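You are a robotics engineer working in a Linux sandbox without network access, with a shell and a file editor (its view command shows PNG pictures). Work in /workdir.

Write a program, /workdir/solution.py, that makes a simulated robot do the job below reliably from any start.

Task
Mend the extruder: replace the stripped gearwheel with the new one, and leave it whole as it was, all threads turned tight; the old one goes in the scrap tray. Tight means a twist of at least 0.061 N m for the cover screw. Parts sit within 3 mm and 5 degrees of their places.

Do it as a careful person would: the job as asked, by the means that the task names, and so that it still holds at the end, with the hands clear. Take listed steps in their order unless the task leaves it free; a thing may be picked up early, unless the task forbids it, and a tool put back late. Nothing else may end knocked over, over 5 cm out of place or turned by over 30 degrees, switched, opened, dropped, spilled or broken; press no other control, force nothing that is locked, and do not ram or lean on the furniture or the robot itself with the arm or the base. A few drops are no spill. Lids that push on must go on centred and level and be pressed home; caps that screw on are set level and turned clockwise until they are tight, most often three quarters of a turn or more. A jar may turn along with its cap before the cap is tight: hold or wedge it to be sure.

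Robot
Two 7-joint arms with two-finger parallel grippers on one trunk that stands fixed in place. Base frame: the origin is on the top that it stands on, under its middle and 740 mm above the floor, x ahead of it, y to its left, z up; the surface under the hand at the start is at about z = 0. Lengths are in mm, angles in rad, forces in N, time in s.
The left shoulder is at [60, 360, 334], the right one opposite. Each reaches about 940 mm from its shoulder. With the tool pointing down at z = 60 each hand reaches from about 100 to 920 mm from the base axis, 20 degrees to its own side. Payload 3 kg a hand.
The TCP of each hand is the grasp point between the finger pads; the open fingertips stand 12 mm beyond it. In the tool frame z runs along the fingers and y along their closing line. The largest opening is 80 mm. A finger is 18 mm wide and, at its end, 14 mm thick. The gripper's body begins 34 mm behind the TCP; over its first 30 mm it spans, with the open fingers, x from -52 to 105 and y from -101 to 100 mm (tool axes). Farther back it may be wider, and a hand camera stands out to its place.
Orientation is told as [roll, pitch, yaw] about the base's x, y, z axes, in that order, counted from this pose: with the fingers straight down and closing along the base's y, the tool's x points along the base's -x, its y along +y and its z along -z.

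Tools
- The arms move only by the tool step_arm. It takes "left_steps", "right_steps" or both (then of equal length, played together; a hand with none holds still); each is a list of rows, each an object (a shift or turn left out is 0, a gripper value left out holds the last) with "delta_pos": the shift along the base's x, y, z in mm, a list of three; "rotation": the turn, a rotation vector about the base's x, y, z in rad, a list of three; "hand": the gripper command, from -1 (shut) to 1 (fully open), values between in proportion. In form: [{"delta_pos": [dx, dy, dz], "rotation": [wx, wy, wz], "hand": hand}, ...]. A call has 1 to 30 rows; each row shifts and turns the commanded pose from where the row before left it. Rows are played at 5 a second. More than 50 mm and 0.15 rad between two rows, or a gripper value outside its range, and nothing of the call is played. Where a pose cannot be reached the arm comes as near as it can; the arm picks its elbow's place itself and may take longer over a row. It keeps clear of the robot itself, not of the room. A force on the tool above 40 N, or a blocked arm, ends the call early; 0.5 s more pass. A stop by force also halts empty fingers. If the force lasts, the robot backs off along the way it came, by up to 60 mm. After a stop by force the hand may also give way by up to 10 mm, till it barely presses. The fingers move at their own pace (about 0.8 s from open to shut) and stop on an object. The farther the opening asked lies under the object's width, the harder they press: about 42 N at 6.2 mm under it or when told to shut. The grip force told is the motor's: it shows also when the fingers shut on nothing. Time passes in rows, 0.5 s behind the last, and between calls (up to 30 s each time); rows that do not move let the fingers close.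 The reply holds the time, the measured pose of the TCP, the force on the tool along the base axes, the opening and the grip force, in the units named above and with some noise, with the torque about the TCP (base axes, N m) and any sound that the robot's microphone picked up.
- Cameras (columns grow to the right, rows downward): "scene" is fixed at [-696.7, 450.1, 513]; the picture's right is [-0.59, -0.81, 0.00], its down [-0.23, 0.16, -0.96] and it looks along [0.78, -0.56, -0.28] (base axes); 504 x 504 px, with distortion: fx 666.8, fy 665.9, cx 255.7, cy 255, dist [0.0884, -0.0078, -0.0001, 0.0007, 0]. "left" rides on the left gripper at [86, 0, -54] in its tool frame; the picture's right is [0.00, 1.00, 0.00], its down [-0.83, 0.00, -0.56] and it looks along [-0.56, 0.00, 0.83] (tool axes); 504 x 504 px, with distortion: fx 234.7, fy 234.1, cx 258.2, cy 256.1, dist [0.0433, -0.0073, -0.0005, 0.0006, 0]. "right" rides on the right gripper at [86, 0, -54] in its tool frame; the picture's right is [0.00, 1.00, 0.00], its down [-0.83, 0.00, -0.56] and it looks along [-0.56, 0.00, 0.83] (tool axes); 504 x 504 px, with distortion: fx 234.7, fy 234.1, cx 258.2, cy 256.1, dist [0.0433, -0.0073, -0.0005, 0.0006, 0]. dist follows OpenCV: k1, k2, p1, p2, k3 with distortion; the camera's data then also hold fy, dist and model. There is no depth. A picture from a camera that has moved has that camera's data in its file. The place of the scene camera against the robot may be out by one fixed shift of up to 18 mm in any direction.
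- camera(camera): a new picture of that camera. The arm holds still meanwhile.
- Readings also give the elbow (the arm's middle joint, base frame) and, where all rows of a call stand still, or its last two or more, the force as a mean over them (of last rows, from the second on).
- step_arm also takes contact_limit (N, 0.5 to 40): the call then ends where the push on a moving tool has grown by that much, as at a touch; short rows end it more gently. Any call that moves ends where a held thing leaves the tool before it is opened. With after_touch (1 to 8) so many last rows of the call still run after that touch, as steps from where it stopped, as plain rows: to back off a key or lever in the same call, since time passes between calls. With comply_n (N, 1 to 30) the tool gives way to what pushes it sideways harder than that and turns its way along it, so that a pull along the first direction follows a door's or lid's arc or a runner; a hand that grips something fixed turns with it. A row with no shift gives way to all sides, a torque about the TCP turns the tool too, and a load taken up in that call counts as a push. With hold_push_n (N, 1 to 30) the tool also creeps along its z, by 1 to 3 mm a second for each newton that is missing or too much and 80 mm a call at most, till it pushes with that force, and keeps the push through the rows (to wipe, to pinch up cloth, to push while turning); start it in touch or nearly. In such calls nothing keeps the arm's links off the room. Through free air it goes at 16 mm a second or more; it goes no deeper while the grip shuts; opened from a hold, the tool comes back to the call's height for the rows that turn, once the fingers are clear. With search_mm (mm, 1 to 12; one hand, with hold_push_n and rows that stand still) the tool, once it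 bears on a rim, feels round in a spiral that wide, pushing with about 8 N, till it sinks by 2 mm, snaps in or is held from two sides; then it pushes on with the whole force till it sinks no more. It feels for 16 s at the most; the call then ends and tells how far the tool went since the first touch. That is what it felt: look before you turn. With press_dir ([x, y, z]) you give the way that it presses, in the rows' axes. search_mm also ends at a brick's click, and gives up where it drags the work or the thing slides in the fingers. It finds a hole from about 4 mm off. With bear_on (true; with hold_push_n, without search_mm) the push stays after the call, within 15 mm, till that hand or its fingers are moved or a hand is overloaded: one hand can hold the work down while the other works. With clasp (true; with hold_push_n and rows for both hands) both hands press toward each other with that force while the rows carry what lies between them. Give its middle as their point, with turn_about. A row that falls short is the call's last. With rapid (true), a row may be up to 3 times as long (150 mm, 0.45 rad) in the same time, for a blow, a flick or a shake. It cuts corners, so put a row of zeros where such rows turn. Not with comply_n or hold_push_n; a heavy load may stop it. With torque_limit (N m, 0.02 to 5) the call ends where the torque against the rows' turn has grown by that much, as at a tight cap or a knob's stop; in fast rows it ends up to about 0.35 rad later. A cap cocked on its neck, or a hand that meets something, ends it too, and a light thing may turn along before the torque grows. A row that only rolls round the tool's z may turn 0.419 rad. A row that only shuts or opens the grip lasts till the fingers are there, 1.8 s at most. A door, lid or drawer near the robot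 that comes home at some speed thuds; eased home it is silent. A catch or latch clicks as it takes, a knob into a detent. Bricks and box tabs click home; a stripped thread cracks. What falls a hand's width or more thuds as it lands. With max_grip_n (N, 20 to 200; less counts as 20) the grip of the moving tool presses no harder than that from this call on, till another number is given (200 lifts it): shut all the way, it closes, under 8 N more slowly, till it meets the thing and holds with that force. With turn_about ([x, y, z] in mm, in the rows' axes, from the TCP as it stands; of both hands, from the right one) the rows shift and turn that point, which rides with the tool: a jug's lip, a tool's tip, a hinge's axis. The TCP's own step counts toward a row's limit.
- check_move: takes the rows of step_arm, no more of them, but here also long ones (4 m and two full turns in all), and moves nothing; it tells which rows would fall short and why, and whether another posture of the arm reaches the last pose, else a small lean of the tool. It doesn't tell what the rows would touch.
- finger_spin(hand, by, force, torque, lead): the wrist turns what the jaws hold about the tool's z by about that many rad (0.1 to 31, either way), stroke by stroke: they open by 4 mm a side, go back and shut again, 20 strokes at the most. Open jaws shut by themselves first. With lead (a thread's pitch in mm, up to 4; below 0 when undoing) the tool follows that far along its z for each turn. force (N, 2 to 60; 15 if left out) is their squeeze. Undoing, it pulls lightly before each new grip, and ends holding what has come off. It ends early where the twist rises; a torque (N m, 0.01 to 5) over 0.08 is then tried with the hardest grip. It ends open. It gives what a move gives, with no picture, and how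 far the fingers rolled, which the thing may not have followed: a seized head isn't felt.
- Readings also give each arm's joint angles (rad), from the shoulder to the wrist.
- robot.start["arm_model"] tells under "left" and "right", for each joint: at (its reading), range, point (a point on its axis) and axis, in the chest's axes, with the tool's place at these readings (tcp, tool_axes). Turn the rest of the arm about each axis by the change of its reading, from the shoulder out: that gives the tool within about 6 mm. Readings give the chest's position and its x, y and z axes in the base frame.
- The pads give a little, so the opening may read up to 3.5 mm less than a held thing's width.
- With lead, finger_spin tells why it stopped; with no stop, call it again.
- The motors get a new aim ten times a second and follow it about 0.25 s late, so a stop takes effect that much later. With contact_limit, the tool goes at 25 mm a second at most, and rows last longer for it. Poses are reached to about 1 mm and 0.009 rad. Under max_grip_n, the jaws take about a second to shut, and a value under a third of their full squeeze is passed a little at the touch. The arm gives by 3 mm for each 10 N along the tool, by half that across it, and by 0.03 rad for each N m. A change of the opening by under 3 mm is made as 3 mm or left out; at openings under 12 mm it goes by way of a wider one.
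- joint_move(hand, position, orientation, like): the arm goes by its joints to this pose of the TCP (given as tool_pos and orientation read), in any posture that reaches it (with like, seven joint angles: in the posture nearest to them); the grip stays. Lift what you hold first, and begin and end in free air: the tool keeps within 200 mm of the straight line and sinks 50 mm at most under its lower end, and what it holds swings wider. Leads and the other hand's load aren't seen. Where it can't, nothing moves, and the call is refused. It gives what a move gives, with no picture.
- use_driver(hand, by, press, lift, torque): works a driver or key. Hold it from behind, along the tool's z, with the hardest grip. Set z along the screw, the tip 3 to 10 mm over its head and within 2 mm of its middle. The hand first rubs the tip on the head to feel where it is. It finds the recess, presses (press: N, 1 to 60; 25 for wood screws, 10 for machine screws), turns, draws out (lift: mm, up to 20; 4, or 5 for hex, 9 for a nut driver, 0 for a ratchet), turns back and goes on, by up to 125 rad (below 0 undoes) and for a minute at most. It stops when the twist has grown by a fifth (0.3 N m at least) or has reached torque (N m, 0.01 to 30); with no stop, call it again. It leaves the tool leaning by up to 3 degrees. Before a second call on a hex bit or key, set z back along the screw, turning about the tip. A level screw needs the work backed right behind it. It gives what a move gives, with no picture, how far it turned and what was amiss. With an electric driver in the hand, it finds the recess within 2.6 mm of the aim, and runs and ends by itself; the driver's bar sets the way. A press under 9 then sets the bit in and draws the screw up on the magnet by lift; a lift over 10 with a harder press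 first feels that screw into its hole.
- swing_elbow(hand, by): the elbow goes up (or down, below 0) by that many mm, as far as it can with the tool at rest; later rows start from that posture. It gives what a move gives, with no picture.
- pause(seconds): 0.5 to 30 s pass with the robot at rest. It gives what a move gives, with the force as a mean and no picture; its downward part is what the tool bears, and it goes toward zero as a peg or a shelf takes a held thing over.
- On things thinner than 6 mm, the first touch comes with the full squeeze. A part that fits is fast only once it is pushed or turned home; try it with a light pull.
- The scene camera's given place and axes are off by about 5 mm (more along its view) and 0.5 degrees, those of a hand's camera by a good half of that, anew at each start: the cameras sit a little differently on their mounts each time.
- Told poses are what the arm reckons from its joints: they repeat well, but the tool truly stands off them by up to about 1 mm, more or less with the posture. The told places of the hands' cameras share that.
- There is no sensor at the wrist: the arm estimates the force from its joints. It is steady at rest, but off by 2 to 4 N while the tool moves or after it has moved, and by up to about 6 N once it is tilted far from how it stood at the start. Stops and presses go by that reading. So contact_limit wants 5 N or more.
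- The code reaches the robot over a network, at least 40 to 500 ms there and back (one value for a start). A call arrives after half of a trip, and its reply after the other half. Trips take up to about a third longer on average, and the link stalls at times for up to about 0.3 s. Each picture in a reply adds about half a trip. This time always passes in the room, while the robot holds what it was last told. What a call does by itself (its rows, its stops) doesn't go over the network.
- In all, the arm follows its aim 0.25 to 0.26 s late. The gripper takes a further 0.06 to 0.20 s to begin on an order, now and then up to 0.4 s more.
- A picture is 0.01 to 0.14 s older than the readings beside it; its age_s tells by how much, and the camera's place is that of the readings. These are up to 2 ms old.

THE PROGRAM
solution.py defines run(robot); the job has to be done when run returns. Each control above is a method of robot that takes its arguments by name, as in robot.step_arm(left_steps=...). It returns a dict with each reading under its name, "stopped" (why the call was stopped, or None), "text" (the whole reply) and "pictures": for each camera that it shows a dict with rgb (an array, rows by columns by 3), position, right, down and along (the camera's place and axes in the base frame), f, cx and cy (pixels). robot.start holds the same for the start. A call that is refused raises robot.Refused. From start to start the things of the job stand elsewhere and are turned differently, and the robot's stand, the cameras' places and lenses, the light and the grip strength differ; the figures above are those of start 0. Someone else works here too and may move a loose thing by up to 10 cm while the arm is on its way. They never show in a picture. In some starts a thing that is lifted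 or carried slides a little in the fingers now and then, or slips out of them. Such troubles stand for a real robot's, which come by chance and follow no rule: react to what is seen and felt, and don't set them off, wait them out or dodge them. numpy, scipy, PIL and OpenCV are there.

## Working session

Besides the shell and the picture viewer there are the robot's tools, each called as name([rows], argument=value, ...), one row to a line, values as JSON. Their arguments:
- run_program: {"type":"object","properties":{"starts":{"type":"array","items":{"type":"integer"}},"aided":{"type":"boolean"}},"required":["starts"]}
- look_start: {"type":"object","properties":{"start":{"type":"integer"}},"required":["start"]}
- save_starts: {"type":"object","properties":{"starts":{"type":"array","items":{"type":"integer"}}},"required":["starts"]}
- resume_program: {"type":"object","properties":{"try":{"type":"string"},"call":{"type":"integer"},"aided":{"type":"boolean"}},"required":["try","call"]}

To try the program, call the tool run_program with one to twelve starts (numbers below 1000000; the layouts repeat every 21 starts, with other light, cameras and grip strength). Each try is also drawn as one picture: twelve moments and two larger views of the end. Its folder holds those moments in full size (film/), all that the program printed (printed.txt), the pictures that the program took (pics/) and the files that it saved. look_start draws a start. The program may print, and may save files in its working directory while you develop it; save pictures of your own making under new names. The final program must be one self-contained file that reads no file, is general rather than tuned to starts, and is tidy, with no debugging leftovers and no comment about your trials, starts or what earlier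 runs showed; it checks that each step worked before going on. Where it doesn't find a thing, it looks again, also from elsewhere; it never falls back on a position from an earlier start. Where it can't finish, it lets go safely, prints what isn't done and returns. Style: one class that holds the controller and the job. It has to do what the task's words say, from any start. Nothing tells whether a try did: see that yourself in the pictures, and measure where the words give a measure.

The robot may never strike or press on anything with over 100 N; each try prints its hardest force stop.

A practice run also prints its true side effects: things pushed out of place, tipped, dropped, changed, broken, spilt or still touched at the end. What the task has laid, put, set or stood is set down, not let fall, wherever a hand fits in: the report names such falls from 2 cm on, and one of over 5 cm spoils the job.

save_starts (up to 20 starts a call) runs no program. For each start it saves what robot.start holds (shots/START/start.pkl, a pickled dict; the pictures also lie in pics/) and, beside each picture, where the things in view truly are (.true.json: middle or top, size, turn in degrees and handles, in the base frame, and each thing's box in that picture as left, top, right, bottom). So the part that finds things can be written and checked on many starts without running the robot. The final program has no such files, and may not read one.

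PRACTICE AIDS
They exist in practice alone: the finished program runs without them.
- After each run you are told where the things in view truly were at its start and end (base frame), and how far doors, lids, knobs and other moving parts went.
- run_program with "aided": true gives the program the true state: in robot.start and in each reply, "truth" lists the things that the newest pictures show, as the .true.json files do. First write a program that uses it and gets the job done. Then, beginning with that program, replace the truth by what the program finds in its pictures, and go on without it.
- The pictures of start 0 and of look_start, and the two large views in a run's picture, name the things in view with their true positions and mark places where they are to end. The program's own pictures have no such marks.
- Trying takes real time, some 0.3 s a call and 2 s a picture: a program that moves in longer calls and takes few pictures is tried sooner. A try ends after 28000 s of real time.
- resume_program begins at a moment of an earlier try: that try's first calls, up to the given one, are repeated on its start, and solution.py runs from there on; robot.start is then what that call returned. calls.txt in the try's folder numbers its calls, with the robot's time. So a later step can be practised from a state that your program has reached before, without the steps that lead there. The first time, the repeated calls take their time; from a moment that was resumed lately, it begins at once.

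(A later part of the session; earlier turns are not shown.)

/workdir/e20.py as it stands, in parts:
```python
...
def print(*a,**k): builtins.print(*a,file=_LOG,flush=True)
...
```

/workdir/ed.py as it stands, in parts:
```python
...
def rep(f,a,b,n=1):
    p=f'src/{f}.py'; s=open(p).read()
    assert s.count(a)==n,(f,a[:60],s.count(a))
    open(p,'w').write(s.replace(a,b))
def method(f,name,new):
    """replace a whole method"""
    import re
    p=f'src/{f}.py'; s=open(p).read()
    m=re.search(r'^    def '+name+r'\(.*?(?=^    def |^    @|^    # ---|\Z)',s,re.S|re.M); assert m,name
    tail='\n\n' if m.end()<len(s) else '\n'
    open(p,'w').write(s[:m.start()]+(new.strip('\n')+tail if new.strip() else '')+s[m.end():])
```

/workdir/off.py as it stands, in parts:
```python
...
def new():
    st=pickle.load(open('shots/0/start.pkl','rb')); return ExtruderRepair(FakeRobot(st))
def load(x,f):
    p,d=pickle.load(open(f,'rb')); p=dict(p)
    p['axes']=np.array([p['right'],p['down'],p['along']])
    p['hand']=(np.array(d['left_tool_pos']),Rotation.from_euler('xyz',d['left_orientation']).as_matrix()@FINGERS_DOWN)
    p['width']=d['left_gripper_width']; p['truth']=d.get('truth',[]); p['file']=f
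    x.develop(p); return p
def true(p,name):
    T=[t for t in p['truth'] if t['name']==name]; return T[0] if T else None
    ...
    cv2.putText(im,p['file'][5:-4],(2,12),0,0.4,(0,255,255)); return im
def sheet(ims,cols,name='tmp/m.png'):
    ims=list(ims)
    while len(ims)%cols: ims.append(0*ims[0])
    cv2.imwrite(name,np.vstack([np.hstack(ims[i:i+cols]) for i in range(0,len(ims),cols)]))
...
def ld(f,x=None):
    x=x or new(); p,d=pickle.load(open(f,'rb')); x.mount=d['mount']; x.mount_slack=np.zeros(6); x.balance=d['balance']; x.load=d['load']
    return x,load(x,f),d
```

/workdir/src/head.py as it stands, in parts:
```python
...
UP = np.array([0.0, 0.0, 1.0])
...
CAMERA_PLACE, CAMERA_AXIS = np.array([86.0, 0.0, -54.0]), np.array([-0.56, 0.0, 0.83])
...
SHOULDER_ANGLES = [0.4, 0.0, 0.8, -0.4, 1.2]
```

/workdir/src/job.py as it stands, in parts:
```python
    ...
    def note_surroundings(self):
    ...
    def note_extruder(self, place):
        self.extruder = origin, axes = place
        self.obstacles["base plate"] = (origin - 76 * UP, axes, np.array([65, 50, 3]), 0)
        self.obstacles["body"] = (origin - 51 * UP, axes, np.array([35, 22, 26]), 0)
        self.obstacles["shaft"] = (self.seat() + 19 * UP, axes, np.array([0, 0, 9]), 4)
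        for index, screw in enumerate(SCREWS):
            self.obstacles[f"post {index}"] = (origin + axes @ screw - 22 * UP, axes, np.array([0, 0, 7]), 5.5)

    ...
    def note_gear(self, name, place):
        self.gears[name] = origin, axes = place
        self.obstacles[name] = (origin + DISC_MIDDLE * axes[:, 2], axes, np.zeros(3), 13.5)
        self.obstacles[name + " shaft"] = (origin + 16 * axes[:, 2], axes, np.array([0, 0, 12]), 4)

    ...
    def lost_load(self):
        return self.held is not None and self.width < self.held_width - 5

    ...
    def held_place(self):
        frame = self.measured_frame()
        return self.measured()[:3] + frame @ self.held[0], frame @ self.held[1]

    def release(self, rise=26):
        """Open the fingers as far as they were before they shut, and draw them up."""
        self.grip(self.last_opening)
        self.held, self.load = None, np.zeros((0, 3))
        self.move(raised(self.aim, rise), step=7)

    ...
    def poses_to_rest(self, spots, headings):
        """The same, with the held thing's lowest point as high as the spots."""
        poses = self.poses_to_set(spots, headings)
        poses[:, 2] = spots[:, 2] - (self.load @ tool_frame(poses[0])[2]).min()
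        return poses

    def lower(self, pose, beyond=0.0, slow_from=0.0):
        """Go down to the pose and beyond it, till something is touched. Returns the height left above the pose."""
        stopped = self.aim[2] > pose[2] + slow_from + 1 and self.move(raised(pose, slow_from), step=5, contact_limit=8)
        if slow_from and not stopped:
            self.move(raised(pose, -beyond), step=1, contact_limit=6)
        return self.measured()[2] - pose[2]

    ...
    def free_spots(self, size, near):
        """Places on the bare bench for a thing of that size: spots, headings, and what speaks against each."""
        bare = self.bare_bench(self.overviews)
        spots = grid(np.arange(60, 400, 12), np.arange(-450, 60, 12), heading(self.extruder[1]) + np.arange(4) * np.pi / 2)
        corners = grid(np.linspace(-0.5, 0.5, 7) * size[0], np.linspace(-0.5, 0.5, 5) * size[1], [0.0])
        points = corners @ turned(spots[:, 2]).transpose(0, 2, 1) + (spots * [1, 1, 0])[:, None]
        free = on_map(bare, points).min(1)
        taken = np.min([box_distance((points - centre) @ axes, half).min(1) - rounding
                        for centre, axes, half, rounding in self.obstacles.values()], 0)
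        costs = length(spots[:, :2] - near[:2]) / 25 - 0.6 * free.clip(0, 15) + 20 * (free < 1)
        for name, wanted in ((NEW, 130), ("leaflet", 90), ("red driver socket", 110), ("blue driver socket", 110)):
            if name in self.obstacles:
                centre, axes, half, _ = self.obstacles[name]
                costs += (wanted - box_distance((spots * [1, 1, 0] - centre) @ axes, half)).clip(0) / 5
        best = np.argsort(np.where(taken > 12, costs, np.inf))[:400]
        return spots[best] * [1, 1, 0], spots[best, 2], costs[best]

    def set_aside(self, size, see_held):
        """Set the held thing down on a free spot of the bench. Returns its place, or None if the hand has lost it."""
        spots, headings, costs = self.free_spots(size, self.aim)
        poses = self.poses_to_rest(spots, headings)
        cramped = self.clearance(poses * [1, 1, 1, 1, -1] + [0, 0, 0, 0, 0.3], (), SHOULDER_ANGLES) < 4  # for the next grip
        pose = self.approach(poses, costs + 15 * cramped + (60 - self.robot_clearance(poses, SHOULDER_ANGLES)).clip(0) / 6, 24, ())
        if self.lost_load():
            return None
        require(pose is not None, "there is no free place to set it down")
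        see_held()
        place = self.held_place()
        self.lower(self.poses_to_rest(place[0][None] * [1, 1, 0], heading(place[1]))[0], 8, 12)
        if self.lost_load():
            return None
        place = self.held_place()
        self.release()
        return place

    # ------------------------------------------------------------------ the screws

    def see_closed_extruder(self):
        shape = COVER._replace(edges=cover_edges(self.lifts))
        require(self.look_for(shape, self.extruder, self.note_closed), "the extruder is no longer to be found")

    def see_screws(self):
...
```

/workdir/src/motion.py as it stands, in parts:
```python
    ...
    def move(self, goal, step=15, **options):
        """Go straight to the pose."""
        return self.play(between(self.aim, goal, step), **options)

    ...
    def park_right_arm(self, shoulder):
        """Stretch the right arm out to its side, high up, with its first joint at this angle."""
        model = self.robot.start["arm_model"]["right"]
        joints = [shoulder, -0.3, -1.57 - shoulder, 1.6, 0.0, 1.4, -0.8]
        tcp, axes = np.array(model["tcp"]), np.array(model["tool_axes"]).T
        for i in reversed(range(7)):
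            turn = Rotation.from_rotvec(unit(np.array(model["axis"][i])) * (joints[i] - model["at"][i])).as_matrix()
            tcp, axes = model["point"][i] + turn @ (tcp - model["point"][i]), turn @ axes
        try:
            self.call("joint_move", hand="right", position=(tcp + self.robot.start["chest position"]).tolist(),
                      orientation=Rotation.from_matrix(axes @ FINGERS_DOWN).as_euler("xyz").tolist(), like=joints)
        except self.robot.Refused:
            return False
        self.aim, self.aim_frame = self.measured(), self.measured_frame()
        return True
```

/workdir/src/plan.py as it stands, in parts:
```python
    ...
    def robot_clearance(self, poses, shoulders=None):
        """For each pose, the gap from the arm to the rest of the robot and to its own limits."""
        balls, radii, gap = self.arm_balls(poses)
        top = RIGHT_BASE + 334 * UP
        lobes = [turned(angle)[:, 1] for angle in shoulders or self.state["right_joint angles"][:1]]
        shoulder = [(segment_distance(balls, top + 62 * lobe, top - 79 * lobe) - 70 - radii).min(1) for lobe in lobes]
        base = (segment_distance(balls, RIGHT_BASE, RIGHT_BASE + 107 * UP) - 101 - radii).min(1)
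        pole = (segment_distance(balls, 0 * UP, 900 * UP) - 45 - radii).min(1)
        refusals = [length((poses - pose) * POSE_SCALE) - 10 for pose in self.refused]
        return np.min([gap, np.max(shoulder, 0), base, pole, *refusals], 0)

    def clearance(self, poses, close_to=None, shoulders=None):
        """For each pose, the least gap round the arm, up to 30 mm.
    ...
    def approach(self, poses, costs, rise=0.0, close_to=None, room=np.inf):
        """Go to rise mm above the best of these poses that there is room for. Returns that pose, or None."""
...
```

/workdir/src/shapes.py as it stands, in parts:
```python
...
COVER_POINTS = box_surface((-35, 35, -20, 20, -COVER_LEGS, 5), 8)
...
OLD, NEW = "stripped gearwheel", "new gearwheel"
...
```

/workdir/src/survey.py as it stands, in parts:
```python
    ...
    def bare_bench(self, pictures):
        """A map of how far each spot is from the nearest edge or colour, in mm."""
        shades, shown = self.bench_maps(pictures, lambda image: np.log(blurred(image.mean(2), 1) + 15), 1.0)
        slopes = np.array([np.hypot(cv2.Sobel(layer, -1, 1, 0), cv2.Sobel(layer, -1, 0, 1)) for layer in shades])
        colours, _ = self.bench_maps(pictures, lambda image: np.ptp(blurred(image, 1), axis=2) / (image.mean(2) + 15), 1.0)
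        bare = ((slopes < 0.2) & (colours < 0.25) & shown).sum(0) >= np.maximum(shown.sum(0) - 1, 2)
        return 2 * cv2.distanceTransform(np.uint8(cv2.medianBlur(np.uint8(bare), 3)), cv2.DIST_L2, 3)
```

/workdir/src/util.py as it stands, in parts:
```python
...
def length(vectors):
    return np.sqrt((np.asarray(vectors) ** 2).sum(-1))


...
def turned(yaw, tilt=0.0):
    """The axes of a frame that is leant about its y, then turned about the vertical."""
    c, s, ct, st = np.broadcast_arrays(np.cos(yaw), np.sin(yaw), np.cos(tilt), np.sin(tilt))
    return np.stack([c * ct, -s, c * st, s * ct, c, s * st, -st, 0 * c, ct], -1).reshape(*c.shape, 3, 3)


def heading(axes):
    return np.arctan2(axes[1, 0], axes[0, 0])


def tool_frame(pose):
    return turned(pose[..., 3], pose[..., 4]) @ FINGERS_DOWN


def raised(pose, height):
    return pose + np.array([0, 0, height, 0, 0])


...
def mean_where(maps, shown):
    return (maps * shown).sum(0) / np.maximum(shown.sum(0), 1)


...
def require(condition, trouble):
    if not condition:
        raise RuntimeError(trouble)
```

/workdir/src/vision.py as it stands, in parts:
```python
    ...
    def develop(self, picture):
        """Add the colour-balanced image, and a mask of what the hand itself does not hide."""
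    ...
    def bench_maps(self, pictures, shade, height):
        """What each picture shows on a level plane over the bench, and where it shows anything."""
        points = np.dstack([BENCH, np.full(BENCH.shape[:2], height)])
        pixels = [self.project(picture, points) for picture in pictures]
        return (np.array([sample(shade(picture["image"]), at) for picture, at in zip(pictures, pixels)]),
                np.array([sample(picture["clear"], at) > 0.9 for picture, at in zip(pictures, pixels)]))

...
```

```bash
cd /workdir; cat > strip.py <<'E'
import sys,glob,json,cv2,numpy as np
# strip.py run from to [cols] [size]
d=sys.argv[1]; a,b=int(sys.argv[2]),int(sys.argv[3]); cols=int(sys.argv[4]) if len(sys.argv)>4 else 4; S=int(sys.argv[5]) if len(sys.argv)>5 else 360
ims=[]
for f in sorted(glob.glob(f'runs/{d}/pics/*_left.png')):
    n=int(f.split('/')[-1].split('_')[0])
    if a<=n<=b:
        im=cv2.resize(cv2.imread(f),(S,S),interpolation=cv2.INTER_AREA)
        j=json.load(open(f[:-4]+'.json')); p=j.get('position')
        cv2.putText(im,f"{n} {np.round(p).astype(int).tolist() if p else ''}",(4,14),0,0.45,(0,255,255),1); ims.append(im)
while len(ims)%cols: ims.append(np.zeros((S,S,3),np.uint8))
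cv2.imwrite('tmp/m.png',np.vstack([np.hstack(ims[i:i+cols]) for i in range(0,len(ims),cols)]))
E
python3 strip.py 032_start45 156 206 4 340; cat runs/032_start45/pics/160_left.json | head -c 600; sed -n 135,200p runs/032_start45/calls.txt | awk '{printf "%s:%s:%s ",$1,$2,$4}'
```

```text
{"position": [201.6, -67.5, 158.6], "right": [1.0, 0.0064, -0.0045], "down": [0.0078, -0.8301, 0.5576], "along": [-0.0002, -0.5576, -0.8301], "f": 234.7, "cx": 258.2, "cy": 256.1, "fy": 234.1, "dist": [0.0433, -0.0073, -0.0005, 0.0006, 0], "model": "radial", "age_s": 0.048}135:241.7:step_arm 136:244.5:step_arm 137:245.8:step_arm 138:245.9:camera 139:246.8:check_move 140:249.5:step_arm 141:249.7:camera 142:251.4:step_arm 143:252.6:step_arm 144:254.1:step_arm 145:254.3:check_move 146:256.9:step_arm 147:257.0:camera 148:257.5:check_move 149:259.6:step_arm 150:259.7:camera 151:260.2:check_move 152:262.1:step_arm 153:262.3:camera 154:274.1:joint_move 155:274.6:check_move 156:278.1:step_arm 157:278.2:camera 158:278.7:check_move 159:281.0:step_arm 160:281.1:camera 161:300.3:step_arm 162:304.4:check_move 163:307.3:step_arm 164:307.4:camera 165:312.3:step_arm 166:313.5:step_arm 167:313.7:camera 168:315.8:step_arm 169:317.4:step_arm 170:317.6:check_move 171:324.2:step_arm 172:324.3:camera 173:324.5:camera 174:327.4:step_arm 175:330.9:step_arm 176:331.9:step_arm 177:333.9:step_arm 178:334.3:check_move 179:336.6:step_arm 180:336.7:camera 181:337.1:check_move 182:339.6:step_arm 183:339.7:camera 184:341.4:check_move 185:343.3:step_arm 186:343.5:camera 187:344.9:check_move 188:368.2:check_move 189:370.1:check_move 190:376.5:check_move 191:393.0:check_move 192:394.3:check_move 193:396.6:check_move 194:398.1:check_move 195:403.1:check_move 196:405.2:check_move 197:411.9:step_arm 198:417.2:step_arm 199:417.4:camera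 200:423.2:check_move 
```

View /workdir/tmp/m.png

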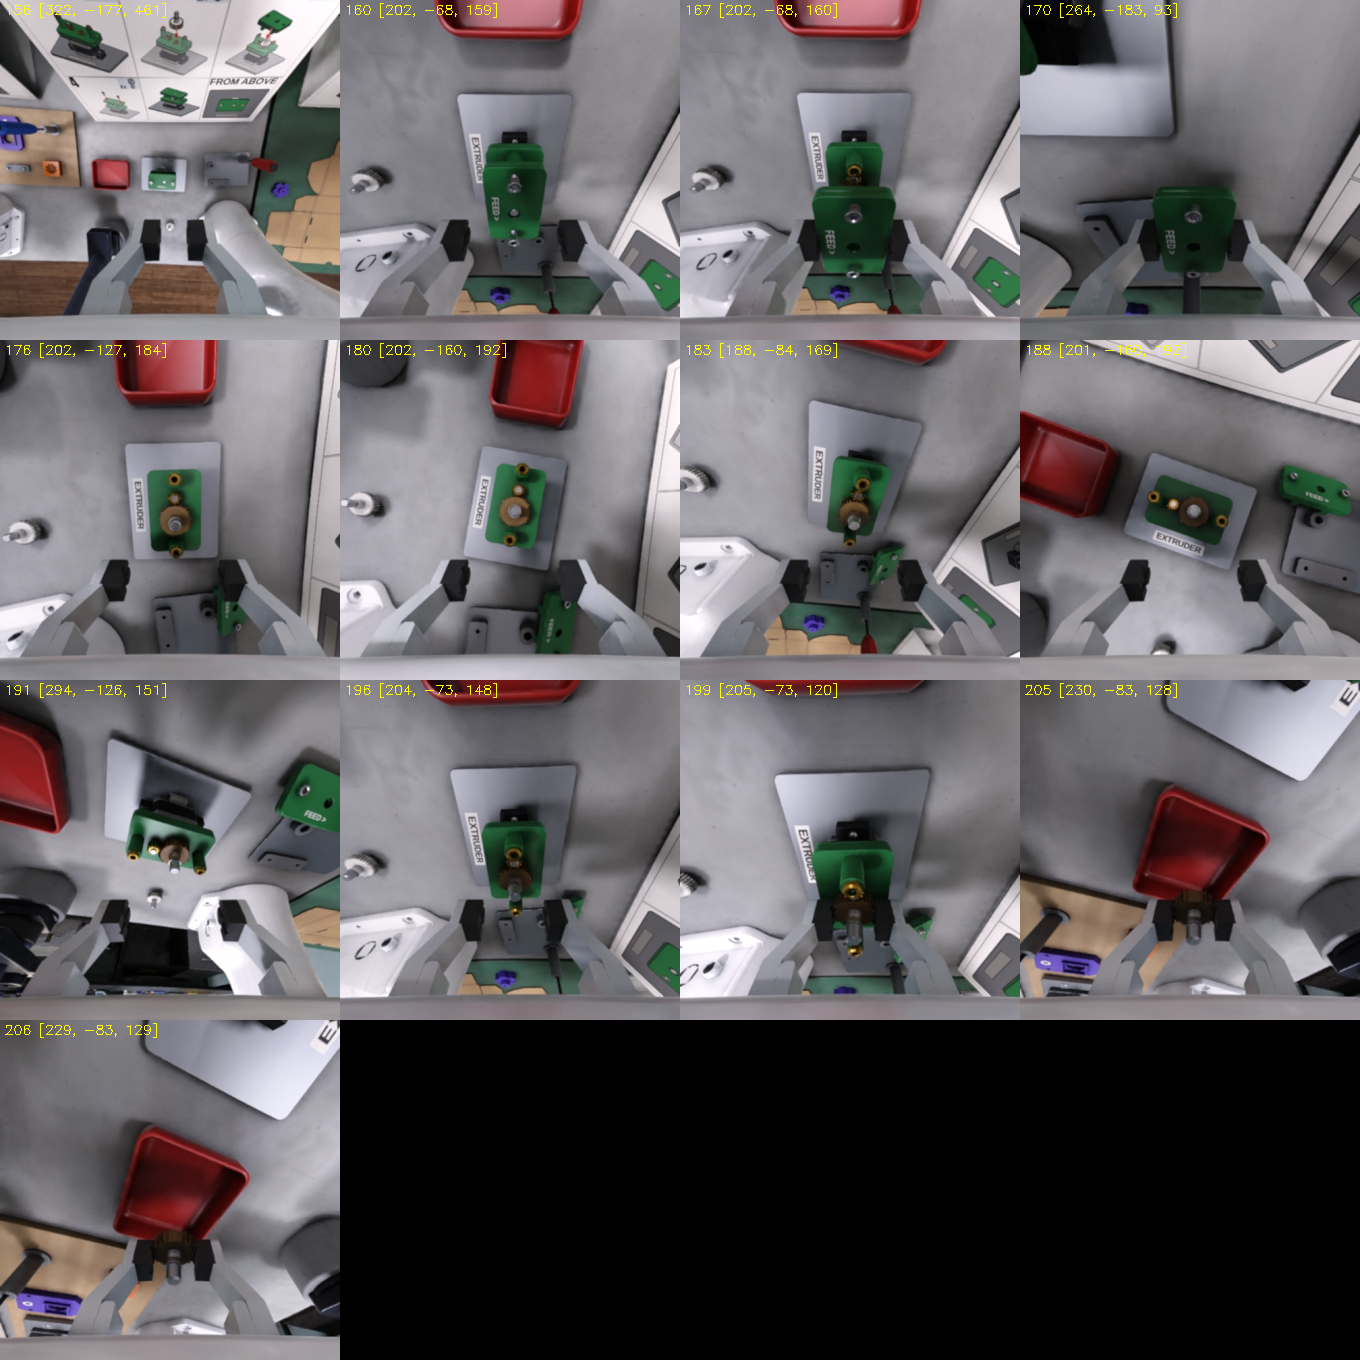

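```bash
cd /workdir; cat off.py; python3 - <<'E'
import json,glob
seen=set()
for f in sorted(glob.glob('shots/*/*.true.json')+glob.glob('shots/*/pics/*.true.json')):
    T=json.load(open(f)); T=T if isinstance(T,list) else T.get('things',T)
    s=f.split('/')[1]
    for t in T:
        if t['name'] in('tool stand','red hex driver') and (s,t['name']) not in seen:
            seen.add((s,t['name'])); print(s,t['name'][:4],{k:v for k,v in t.items() if k in('centre','size','yaw')},end=' | ' if t['name'][0]=='r' else '\n')
E
```

```text
# offline harness: builds the class from src/ and loads saved pictures
import pickle,glob,time,os,sys
PARTS=[n for n in 'head util shapes init motion plan vision survey gear job tail'.split() if os.path.exists(f'src/{n}.py')]
exec(''.join(open(f'src/{n}.py').read() for n in PARTS))
np.set_printoptions(suppress=True,precision=2,linewidth=170)
class FakeRobot:
    def __init__(s,st): s.start=st
def new():
    st=pickle.load(open('shots/0/start.pkl','rb')); return ExtruderRepair(FakeRobot(st))
def load(x,f):
    p,d=pickle.load(open(f,'rb')); p=dict(p)
    p['axes']=np.array([p['right'],p['down'],p['along']])
    p['hand']=(np.array(d['left_tool_pos']),Rotation.from_euler('xyz',d['left_orientation']).as_matrix()@FINGERS_DOWN)
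    p['width']=d['left_gripper_width']; p['truth']=d.get('truth',[]); p['file']=f
    x.develop(p); return p
def true(p,name):
    T=[t for t in p['truth'] if t['name']==name]; return T[0] if T else None
def overlay(x,p,pts,s=3,half=90,gain=1.4,mask=True,centre=None):
    uv=x.project(p,pts); c=np.round(uv.mean(0) if centre is None else x.project(p,centre)).astype(int); o=np.clip(c-half,0,504-2*half)
    im=p['rgb'][o[1]:o[1]+2*half,o[0]:o[0]+2*half,::-1]
    im=cv2.convertScaleAbs(cv2.resize(im,None,fx=s,fy=s,interpolation=cv2.INTER_CUBIC),alpha=gain)
    if mask:
        m=cv2.resize(p['clear'][o[1]:o[1]+2*half,o[0]:o[0]+2*half],None,fx=s,fy=s)<0.5; im[m,0]=np.minimum(im[m,0].astype(int)+50,255)
    for u,v in (uv-o+0.5)*s-0.5: cv2.circle(im,(int(u*16),int(v*16)),10,(255,0,255),-1,cv2.LINE_AA,4)
    cv2.putText(im,p['file'][5:-4],(2,12),0,0.4,(0,255,255)); return im
def sheet(ims,cols,name='tmp/m.png'):
    ims=list(ims)
    while len(ims)%cols: ims.append(0*ims[0])
    cv2.imwrite(name,np.vstack([np.hstack(ims[i:i+cols]) for i in range(0,len(ims),cols)]))
def pts_of(edges,place): return edges[:,:3]@place[1].T+place[0]
def ld(f,x=None):
    x=x or new(); p,d=pickle.load(open(f,'rb')); x.mount=d['mount']; x.mount_slack=np.zeros(6); x.balance=d['balance']; x.load=d['load']
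    return x,load(x,f),d
1 red  {'centre': [237.0, -366.0, 78.0], 'size': [25.0, 25.0, 142.0], 'yaw': -105.0} | 1 tool {'centre': [217.0, -313.0, 23.0], 'size': [130.0, 100.0, 46.0], 'yaw': -105.0}
10 red  {'centre': [238.0, -429.0, 78.0], 'size': [25.0, 25.0, 142.0], 'yaw': -101.0} | 10 tool {'centre': [214.0, -378.0, 23.0], 'size': [130.0, 100.0, 46.0], 'yaw': -101.0}
11 red  {'centre': [237.0, -438.0, 78.0], 'size': [25.0, 25.0, 142.0], 'yaw': -87.0} | 11 tool {'centre': [201.0, -394.0, 23.0], 'size': [130.0, 100.0, 46.0], 'yaw': -87.0}
12 red  {'centre': [241.0, -405.0, 78.0], 'size': [25.0, 25.0, 142.0], 'yaw': -70.0} | 12 tool {'centre': [194.0, -373.0, 23.0], 'size': [130.0, 100.0, 46.0], 'yaw': -70.0}
13 red  {'centre': [301.0, -419.0, 78.0], 'size': [25.0, 25.0, 142.0], 'yaw': -93.0} | 13 tool {'centre': [269.0, -372.0, 23.0], 'size': [130.0, 100.0, 46.0], 'yaw': -93.0}
14 red  {'centre': [248.0, -417.0, 78.0], 'size': [25.0, 25.0, 142.0], 'yaw': -109.0} | 14 tool {'centre': [231.0, -363.0, 23.0], 'size': [130.0, 100.0, 46.0], 'yaw': -109.0}
15 red  {'centre': [268.0, -420.0, 78.0], 'size': [25.0, 25.0, 142.0], 'yaw': -80.0} | 15 tool {'centre': [226.0, -381.0, 23.0], 'size': [130.0, 100.0, 46.0], 'yaw': -80.0}
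16 red  {'centre': [183.0, -527.0, 78.0], 'size': [25.0, 25.0, 142.0], 'yaw': -97.0} | 16 tool {'centre': [155.0, -477.0, 23.0], 'size': [130.0, 100.0, 46.0], 'yaw': -97.0}
17 red  {'centre': [226.0, -426.0, 78.0], 'size': [25.0, 25.0, 142.0], 'yaw': -120.0} | 17 tool {'centre': [220.0, -369.0, 23.0], 'size': [130.0, 100.0, 46.0], 'yaw': -120.0}
18 red  {'centre': [224.0, -420.0, 78.0], 'size': [25.0, 25.0, 142.0], 'yaw': -91.0} | 18 tool {'centre': [191.0, -374.0, 23.0], 'size': [130.0, 100.0, 46.0], 'yaw': -91.0}
19 red  {'centre': [204.0, -519.0, 78.0], 'size': [25.0, 25.0, 142.0], 'yaw': -104.0} | 19 tool {'centre': [183.0, -466.0, 23.0], 'size': [130.0, 100.0, 46.0], 'yaw': -104.0}
2 red  {'centre': [204.0, -612.0, 78.0], 'size': [25.0, 25.0, 142.0], 'yaw': -70.0} | 2 tool {'centre': [157.0, -580.0, 23.0], 'size': [130.0, 100.0, 46.0], 'yaw': -70.0}
3 red  {'centre': [265.0, -379.0, 78.0], 'size': [25.0, 25.0, 142.0], 'yaw': -85.0} | 3 tool {'centre': [227.0, -336.0, 23.0], 'size': [130.0, 100.0, 46.0], 'yaw': -85.0}
4 red  {'centre': [256.0, -420.0, 78.0], 'size': [25.0, 25.0, 142.0], 'yaw': -90.0} | 4 tool {'centre': [223.0, -374.0, 23.0], 'size': [130.0, 100.0, 46.0], 'yaw': -90.0}
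5 red  {'centre': [220.0, -423.0, 78.0], 'size': [25.0, 25.0, 142.0], 'yaw': -115.0} | 5 tool {'centre': [210.0, -368.0, 23.0], 'size': [130.0, 100.0, 46.0], 'yaw': -115.0}
6 red  {'centre': [270.0, -441.0, 78.0], 'size': [25.0, 25.0, 142.0], 'yaw': -88.0} | 6 tool {'centre': [235.0, -396.0, 23.0], 'size': [130.0, 100.0, 46.0], 'yaw': -88.0}
7 red  {'centre': [319.0, -387.0, 78.0], 'size': [25.0, 25.0, 142.0], 'yaw': -88.0} | 7 tool {'centre': [285.0, -342.0, 23.0], 'size': [130.0, 100.0, 46.0], 'yaw': -88.0}
8 red  {'centre': [247.0, -417.0, 78.0], 'size': [25.0, 25.0, 142.0], 'yaw': -77.0} | 8 tool {'centre': [204.0, -380.0, 23.0], 'size': [130.0, 100.0, 46.0], 'yaw': -77.0}
9 red  {'centre': [229.0, -364.0, 78.0], 'size': [25.0, 25.0, 142.0], 'yaw': -85.0} | 9 tool {'centre': [192.0, -321.0, 23.0], 'size': [130.0, 100.0, 46.0], 'yaw': -85.0}
```

```bash
cd /workdir; python3 - <<'E'
import cv2,numpy as np
a=[cv2.imread(f'runs/032_start45/pics/{n}_left.png') for n in ('149','152','156')]
b=[cv2.imread(f'runs/032_start45/pics/{n}_left.png') for n in ('188','285','292')]
cv2.imwrite('tmp/m.png',np.vstack([np.hstack(a),np.hstack(b)]))
E
```

```text
(no output)
```

View /workdir/tmp/m.png

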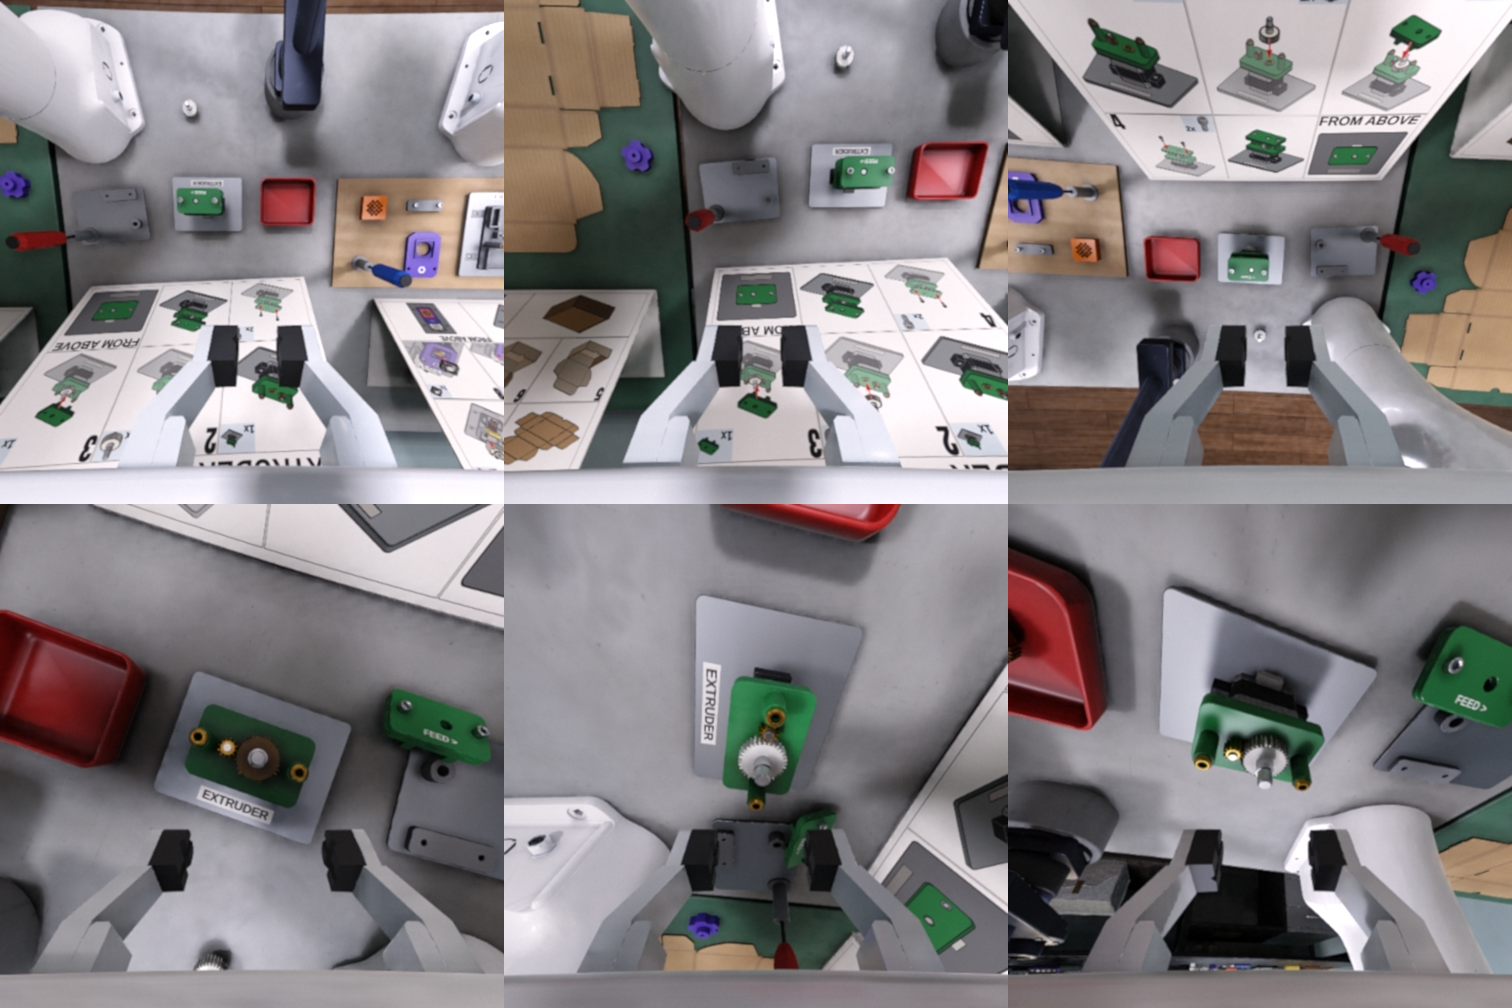

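```bash
cd /workdir; cat >> off.py <<'E'
import json
def raw(x,run,n,width=80):
    j=json.load(open(f'runs/{run}/pics/{n:03d}_left.json')); p={k:(np.array(v) if isinstance(v,list) else v) for k,v in j.items()}
    p['rgb']=cv2.imread(f'runs/{run}/pics/{n:03d}_left.png')[...,::-1].copy(); p['axes']=np.array([p['right'],p['down'],p['along']])
    C=np.array([[0,1,0],[-0.83,0,-0.5576],[-0.5576,0,0.83]]); F=p['axes'].T@C
    p['hand']=(p['position']-F@CAMERA_PLACE,F); p['width']=width; p['file']=f'runs/{run}/{n}....'; x.develop(p); return p
def mapimg(m,s=2,x0=0,x1=440,y0=-560,y1=160):
    i0,i1,j0,j1=(x0+80)//2,(x1+80)//2,(y0+720)//2,(y1+720)//2
    return cv2.resize(np.uint8(np.clip(m[i0:i1,j0:j1],0,255))[::-1,::-1],None,fx=s,fy=s,interpolation=cv2.INTER_NEAREST)
def mappt(p,s=2,x1=440,y1=160): return int((y1-p[1])/2*s),int((x1-p[0])/2*s)
E
cat > t1.py <<'E'
exec(open('off.py').read())
x=new(); P=[raw(x,'032_start45',n,16) for n in (149,152,156)]
x.overviews=P; x.note_surroundings(); x.note_extruder((np.array([203,-155,78.3]),turned(-np.pi/2))); x.note_gear(NEW,(np.array([39,-180,0.]),np.eye(3)))
print({k:v[0].round() for k,v in x.obstacles.items()})
bare=x.bare_bench(P); rgb=[x.bench_maps(P,lambda im:im[...,c],1.0) for c in (2,1,0)]
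col=np.dstack([mean_where(*r) for r in rgb]); a=mapimg(col*1.2); b=mapimg(np.dstack([bare*8+60*(bare>0)]*3))
s,h,c=x.free_spots((70,60),np.array([203,-155,100]))
for p,k,u in list(zip(s,h,c))[::-1]:
    cv2.circle(b,mappt(p),2,(0,int(max(0,255-8*(u-c[0]))),255),-1)
print(np.c_[s[:,:2],h,c][:25:2]); print(c[-1])
sheet([a,b],2)
E
python3 t1.py
```

```text
{'red driver': array([ 264., -379.,  112.]), 'red driver socket': array([ 264., -379.,   40.]), 'blue driver': array([315., 147., 112.]), 'blue driver socket': array([315., 147.,  40.]), 'leaflet': array([ 448., -175.,  120.]), 'tray': array([197.,  -4.,  13.]), 'base plate': array([ 203., -155.,    2.]), 'body': array([ 203., -155.,   27.]), 'shaft': array([ 203., -160.,   65.]), 'post 0': array([ 203., -128.,   61.]), 'post 1': array([ 203., -182.,   61.]), 'new gearwheel': array([  39., -180.,   11.]), 'new gearwheel shaft': array([  39., -180.,   16.])}
[[  96.    -90.     -1.57    0.59]
 [  96.    -78.     -1.57    2.3 ]
 [  96.    -78.      1.57    2.3 ]
 [ 108.    -66.     -1.57    2.67]
 [  96.    -90.      0.      3.29]
 [  96.   -102.      1.57    3.31]
 [  84.    -90.      3.14    3.56]
 [ 108.    -78.     -1.57    3.87]
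 [  84.   -102.      3.14    4.07]
 [  84.   -102.      0.      4.07]
 [  96.    -66.      1.57    4.84]
 [  96.   -114.     -1.57    4.98]
 [  84.    -90.      1.57    5.1 ]]
27.333438547358693
```

View /workdir/tmp/m.png

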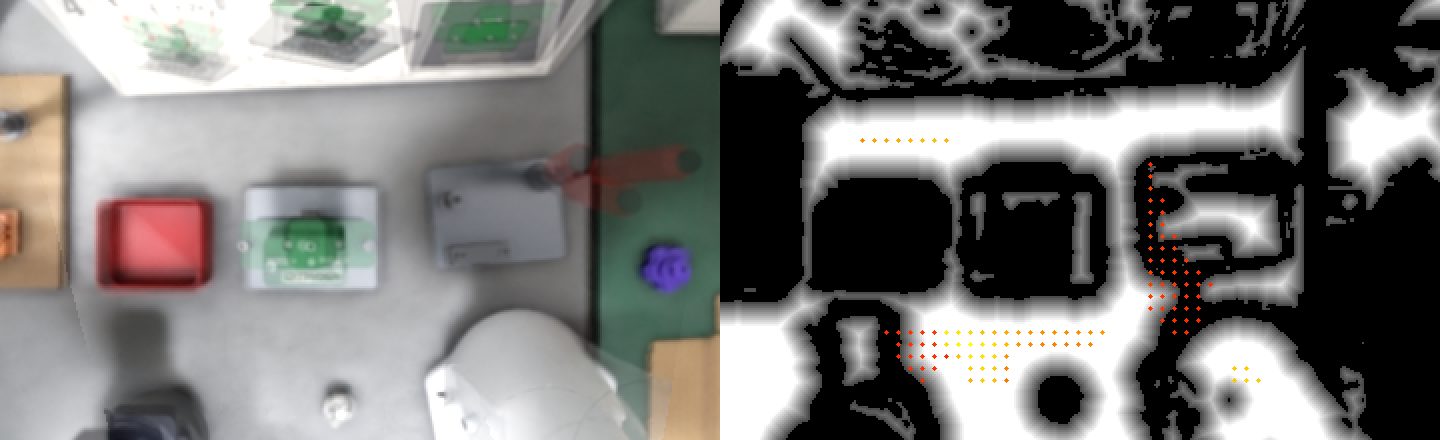

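```bash
cd /workdir; grep -h -A14 '> set_aside' runs/02[89]*/log.txt runs/03[01]*/log.txt | grep -E '^ *lower' | awk '{print $2,$NF}' | tr '\n' ';' | cut -c1-2500; echo; for d in runs/02[6-9]* runs/03[01]*; do echo -n "$d:$(ls $d/*_survey.pkl 2>/dev/null | wc -l) "; done
```

```text
([132.7,-162.5,15.47,0.01,0.0] 0.13;([335.73,-54.3,20.84,0.01,-0.02] 0.26;([335.38,-53.64,20.34,0.02,-0.04] 0.16;([108.1,-198.2,14.66,-1.57,-0.0] 0.34;([108.0,-198.6,14.86,-1.55,0.0] 0.64;([107.3,-197.7,15.05,-1.59,-0.0] 0.25;([149.48,-100.46,19.63,-3.15,-0.36] -0.13;([131.81,-197.7,14.12,-1.54,0.0] 1.68;([60.4,-198.4,14.52,-1.57,0.0] 0.78;([114.57,-89.92,21.24,-3.13,-0.34] -2.44;([148.83,-233.9,21.12,-1.52,-0.2]) 0.08;([306.12,-89.3,22.26,0.0,-0.15] -1.26;([302.13,-89.7,18.07,0.03,0.23] -1.37;([100.83,-161.41,19.46,-3.12,0.75] 4.04;

runs/026_start1:0 runs/026_start21:0 runs/026_start23:0 runs/026_start6:0 runs/027_start1:6 runs/027_start21:6 runs/027_start28:6 runs/027_start6:6 runs/028_start1:9 runs/028_start2:8 runs/028_start21:11 runs/028_start6:17 runs/029_start1:3 runs/029_start2:8 runs/029_start21:3 runs/030_start13:6 runs/030_start17:9 runs/030_start2:11 runs/030_start9:6 runs/031_start19:22 runs/031_start3:12 runs/031_start7:6 runs/031_start8:20 
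```

```bash
cd /workdir; cp -r src old/src_032; cat ed.py; python3 - <<'E'
from ed import *
rep('src/job.py',"- 0.6 * free.clip(0, 15) + 20 * (free < 1)","- 0.6 * free.clip(0, 15) + 200 * (free < 1)")
method('src/job.py','set_aside','''    def set_aside(self, size, see_held):
        """Set the held thing down on a free spot of the bench. Returns its place, or None if the hand has lost it."""
        spots, headings, costs = self.free_spots(size, self.aim)
        for tries_left in (2, 1, 0):
            poses = self.poses_to_rest(spots, headings)
            cramped = self.clearance(poses * [1, 1, 1, 1, -1] + [0, 0, 0, 0, 0.3], (), SHOULDER_ANGLES) < 4  # for the next grip
            by_robot = (60 - self.robot_clearance(poses, SHOULDER_ANGLES)).clip(0) / 6
            pose = self.approach(poses, costs + 15 * cramped + by_robot, 24, ())
            if self.lost_load():
                return None
            require(pose is not None, "there is no free place to set it down")
            see_held()
            origin, axes = self.held_place()
            too_high = self.lower(self.poses_to_rest(origin[None] * [1, 1, 0], heading(axes))[0], 8, 12) > 2.8
            if self.lost_load():
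                return None
            if not (too_high and tries_left):
                break
            costs = costs + 100 * (length(spots - origin * [1, 1, 0]) < 50)
            self.move(raised(self.aim, 24), step=6)
        place = self.held_place()
        self.release()
        return place
''')
E
cat > t1.py <<'E'
exec(open('off.py').read())
import io
ims=[]
def case(x,P,ext,gear,tag):
    x.overviews=P; x.note_surroundings(); x.note_extruder(ext); x.note_gear(NEW,(gear,np.eye(3)))
    x.state=dict(x.state); x.state['right_joint angles']=[0.4]*7
    x.opening=42
    pose=np.r_[ext[0]-0.5*UP,heading(ext[1]),0]; x.aim=raised(pose,28); F=tool_frame(pose)
    x.held=((ext[0]-pose[:3])@F,F.T@ext[1]); x.load=COVER_POINTS@x.held[1].T+x.held[0]
    s,h,c=x.free_spots((70,60),x.aim); poses=x.poses_to_rest(s,h)
    cr=x.clearance(poses*[1,1,1,1,-1]+[0,0,0,0,0.3],(),SHOULDER_ANGLES)<4
    rb=(60-x.robot_clearance(poses,SHOULDER_ANGLES)).clip(0)/6
    g=np.min([x.clearance(poses,(),SHOULDER_ANGLES),x.clearance(raised(poses,12),(),SHOULDER_ANGLES),x.clearance(raised(poses,24),None,SHOULDER_ANGLES)],0)
    sc=np.where(g>1.5,6*np.log(g.clip(1,16))-c-15*cr-rb,-np.inf); o=np.argsort(-sc)
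    print(tag,'free',(c<150).sum(),'feasible',((c<150)&(g>1.5)).sum(),[(int(s[i,0]),int(s[i,1]),round(h[i],1),round(c[i]),int(cr[i]),round(rb[i]),round(g[i])) for i in o[:3]])
    rgb=[x.bench_maps(P,lambda im:im[...,k],1.0) for k in (2,1,0)]
    a=mapimg(np.dstack([mean_where(*r) for r in rgb])*1.2).copy()
    for i in np.flatnonzero((c<150)&(g>1.5)): cv2.circle(a,mappt(s[i]),2,(0,255,255),-1)
    i=o[0]; cs=np.array([[-35,-20,0],[35,-20,0],[35,20,0],[-35,20,0]])@turned(h[i]).T+s[i]
    cv2.polylines(a,[np.array([mappt(p) for p in cs])],True,(255,0,255),2); cv2.putText(a,tag,(4,20),0,0.6,(255,0,0),2); ims.append(cv2.resize(a,None,fx=0.7,fy=0.7,interpolation=cv2.INTER_AREA))
x=new(); case(x,[raw(x,'032_start45',n,16) for n in (149,152,156)],(np.array([203,-155,78.3]),turned(-np.pi/2)),np.array([39,-180,0.]),'45')
for r in '027_start28 028_start1 028_start21 028_start6 030_start13 030_start17 030_start2 030_start9 031_start19 031_start7 031_start8'.split():
    fs=sorted(glob.glob(f'runs/{r}/*_survey.pkl'))
    ns=[int(f.split('/p')[-1][:3]) for f in fs]; k=next(i for i in range(3,len(ns)) if ns[i]>ns[i-1]+1)
    x=new(); L=[ld(f,x) for f in fs[k:k+3]]; P=[l[1] for l in L]
    g=next(true(p,'gearwheel') for p in P if true(p,'gearwheel'))
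    case(x,P,L[0][2]['extruder'],np.array(g['centre'])*[1,1,0],r)
sheet(ims,3)
E
python3 t1.py
```

```text
import sys
def rep(f,a,b,n=1):
    p=f'src/{f}.py'; s=open(p).read()
    assert s.count(a)==n,(f,a[:60],s.count(a))
    open(p,'w').write(s.replace(a,b))
def method(f,name,new):
    """replace a whole method"""
    import re
    p=f'src/{f}.py'; s=open(p).read()
    m=re.search(r'^    def '+name+r'\(.*?(?=^    def |^    @|^    # ---|\Z)',s,re.S|re.M); assert m,name
    tail='\n\n' if m.end()<len(s) else '\n'
    open(p,'w').write(s[:m.start()]+(new.strip('\n')+tail if new.strip() else '')+s[m.end():])
45 free 400 feasible 8 [(264, -270, np.float64(-1.6), 25, 0, 5, 14), (252, -270, np.float64(-1.6), 25, 0, 6, 12), (228, -270, np.float64(1.6), 25, 0, 9, 3)]
027_start28 free 400 feasible 28 [(348, 6, np.float64(0.0), 15, 0, 0, 19), (144, -150, np.float64(0.0), 9, 0, 8, 14), (144, -138, np.float64(0.0), 7, 0, 9, 7)]
028_start1 free 400 feasible 30 [(132, -162, np.float64(0.0), -4, 0, 8, 13), (144, -162, np.float64(0.0), 0, 0, 7, 21), (144, -150, np.float64(0.0), 0, 0, 8, 14)]
028_start21 free 400 feasible 26 [(144, -138, np.float64(-1.6), 7, 0, 9, 7), (144, -150, np.float64(0.0), 13, 0, 8, 14), (144, -150, np.float64(-1.6), 13, 0, 8, 14)]
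028_start6 free 400 feasible 46 [(144, -162, np.float64(0.0), -2, 0, 7, 21), (132, -162, np.float64(0.0), -4, 0, 8, 13), (144, -150, np.float64(0.0), -1, 0, 8, 14)]
030_start13 free 400 feasible 44 [(144, -162, np.float64(0.0), -3, 0, 7, 21), (132, -162, np.float64(0.0), -4, 0, 8, 13), (144, -174, np.float64(0.0), -3, 0, 8, 13)]
030_start17 free 400 feasible 46 [(144, -162, np.float64(-0.0), -3, 0, 7, 21), (132, -162, np.float64(-0.0), -4, 0, 8, 13), (144, -150, np.float64(-0.0), -3, 0, 8, 14)]
030_start2 free 400 feasible 75 [(144, -186, np.float64(-1.6), 0, 0, 4, 22), (132, -186, np.float64(-1.6), 0, 0, 5, 24), (144, -198, np.float64(-1.6), 0, 0, 5, 18)]
030_start9 free 400 feasible 2 [(60, -198, np.float64(-1.6), -3, 1, 9, 8), (72, -198, np.float64(-1.6), -4, 1, 8, 5), (72, -66, np.float64(-1.6), 26, 1, 20, -63)]
031_start19 free 400 feasible 89 [(132, -186, np.float64(-1.6), -2, 0, 5, 24), (144, -174, np.float64(-1.6), -2, 0, 5, 18), (144, -186, np.float64(-1.6), 0, 0, 4, 18)]
031_start7 free 400 feasible 29 [(348, -18, np.float64(0.0), 14, 0, 0, 22), (348, 6, np.float64(0.0), 15, 0, 0, 18), (144, -150, np.float64(0.0), 10, 0, 8, 14)]
031_start8 free 400 feasible 44 [(144, -162, np.float64(-0.0), -1, 0, 7, 21), (132, -162, np.float64(-0.0), -4, 0, 8, 13), (144, -150, np.float64(-0.0), -1, 0, 8, 14)]Traceback (most recent call last):
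  File "<stdin>", line 2, in <module>
  File "/workdir/ed.py", line 3, in rep
    p=f'src/{f}.py'; s=open(p).read()
                       ~~~~^^^
FileNotFoundError: [Errno 2] No such file or directory: 'src/src/job.py.py'
```

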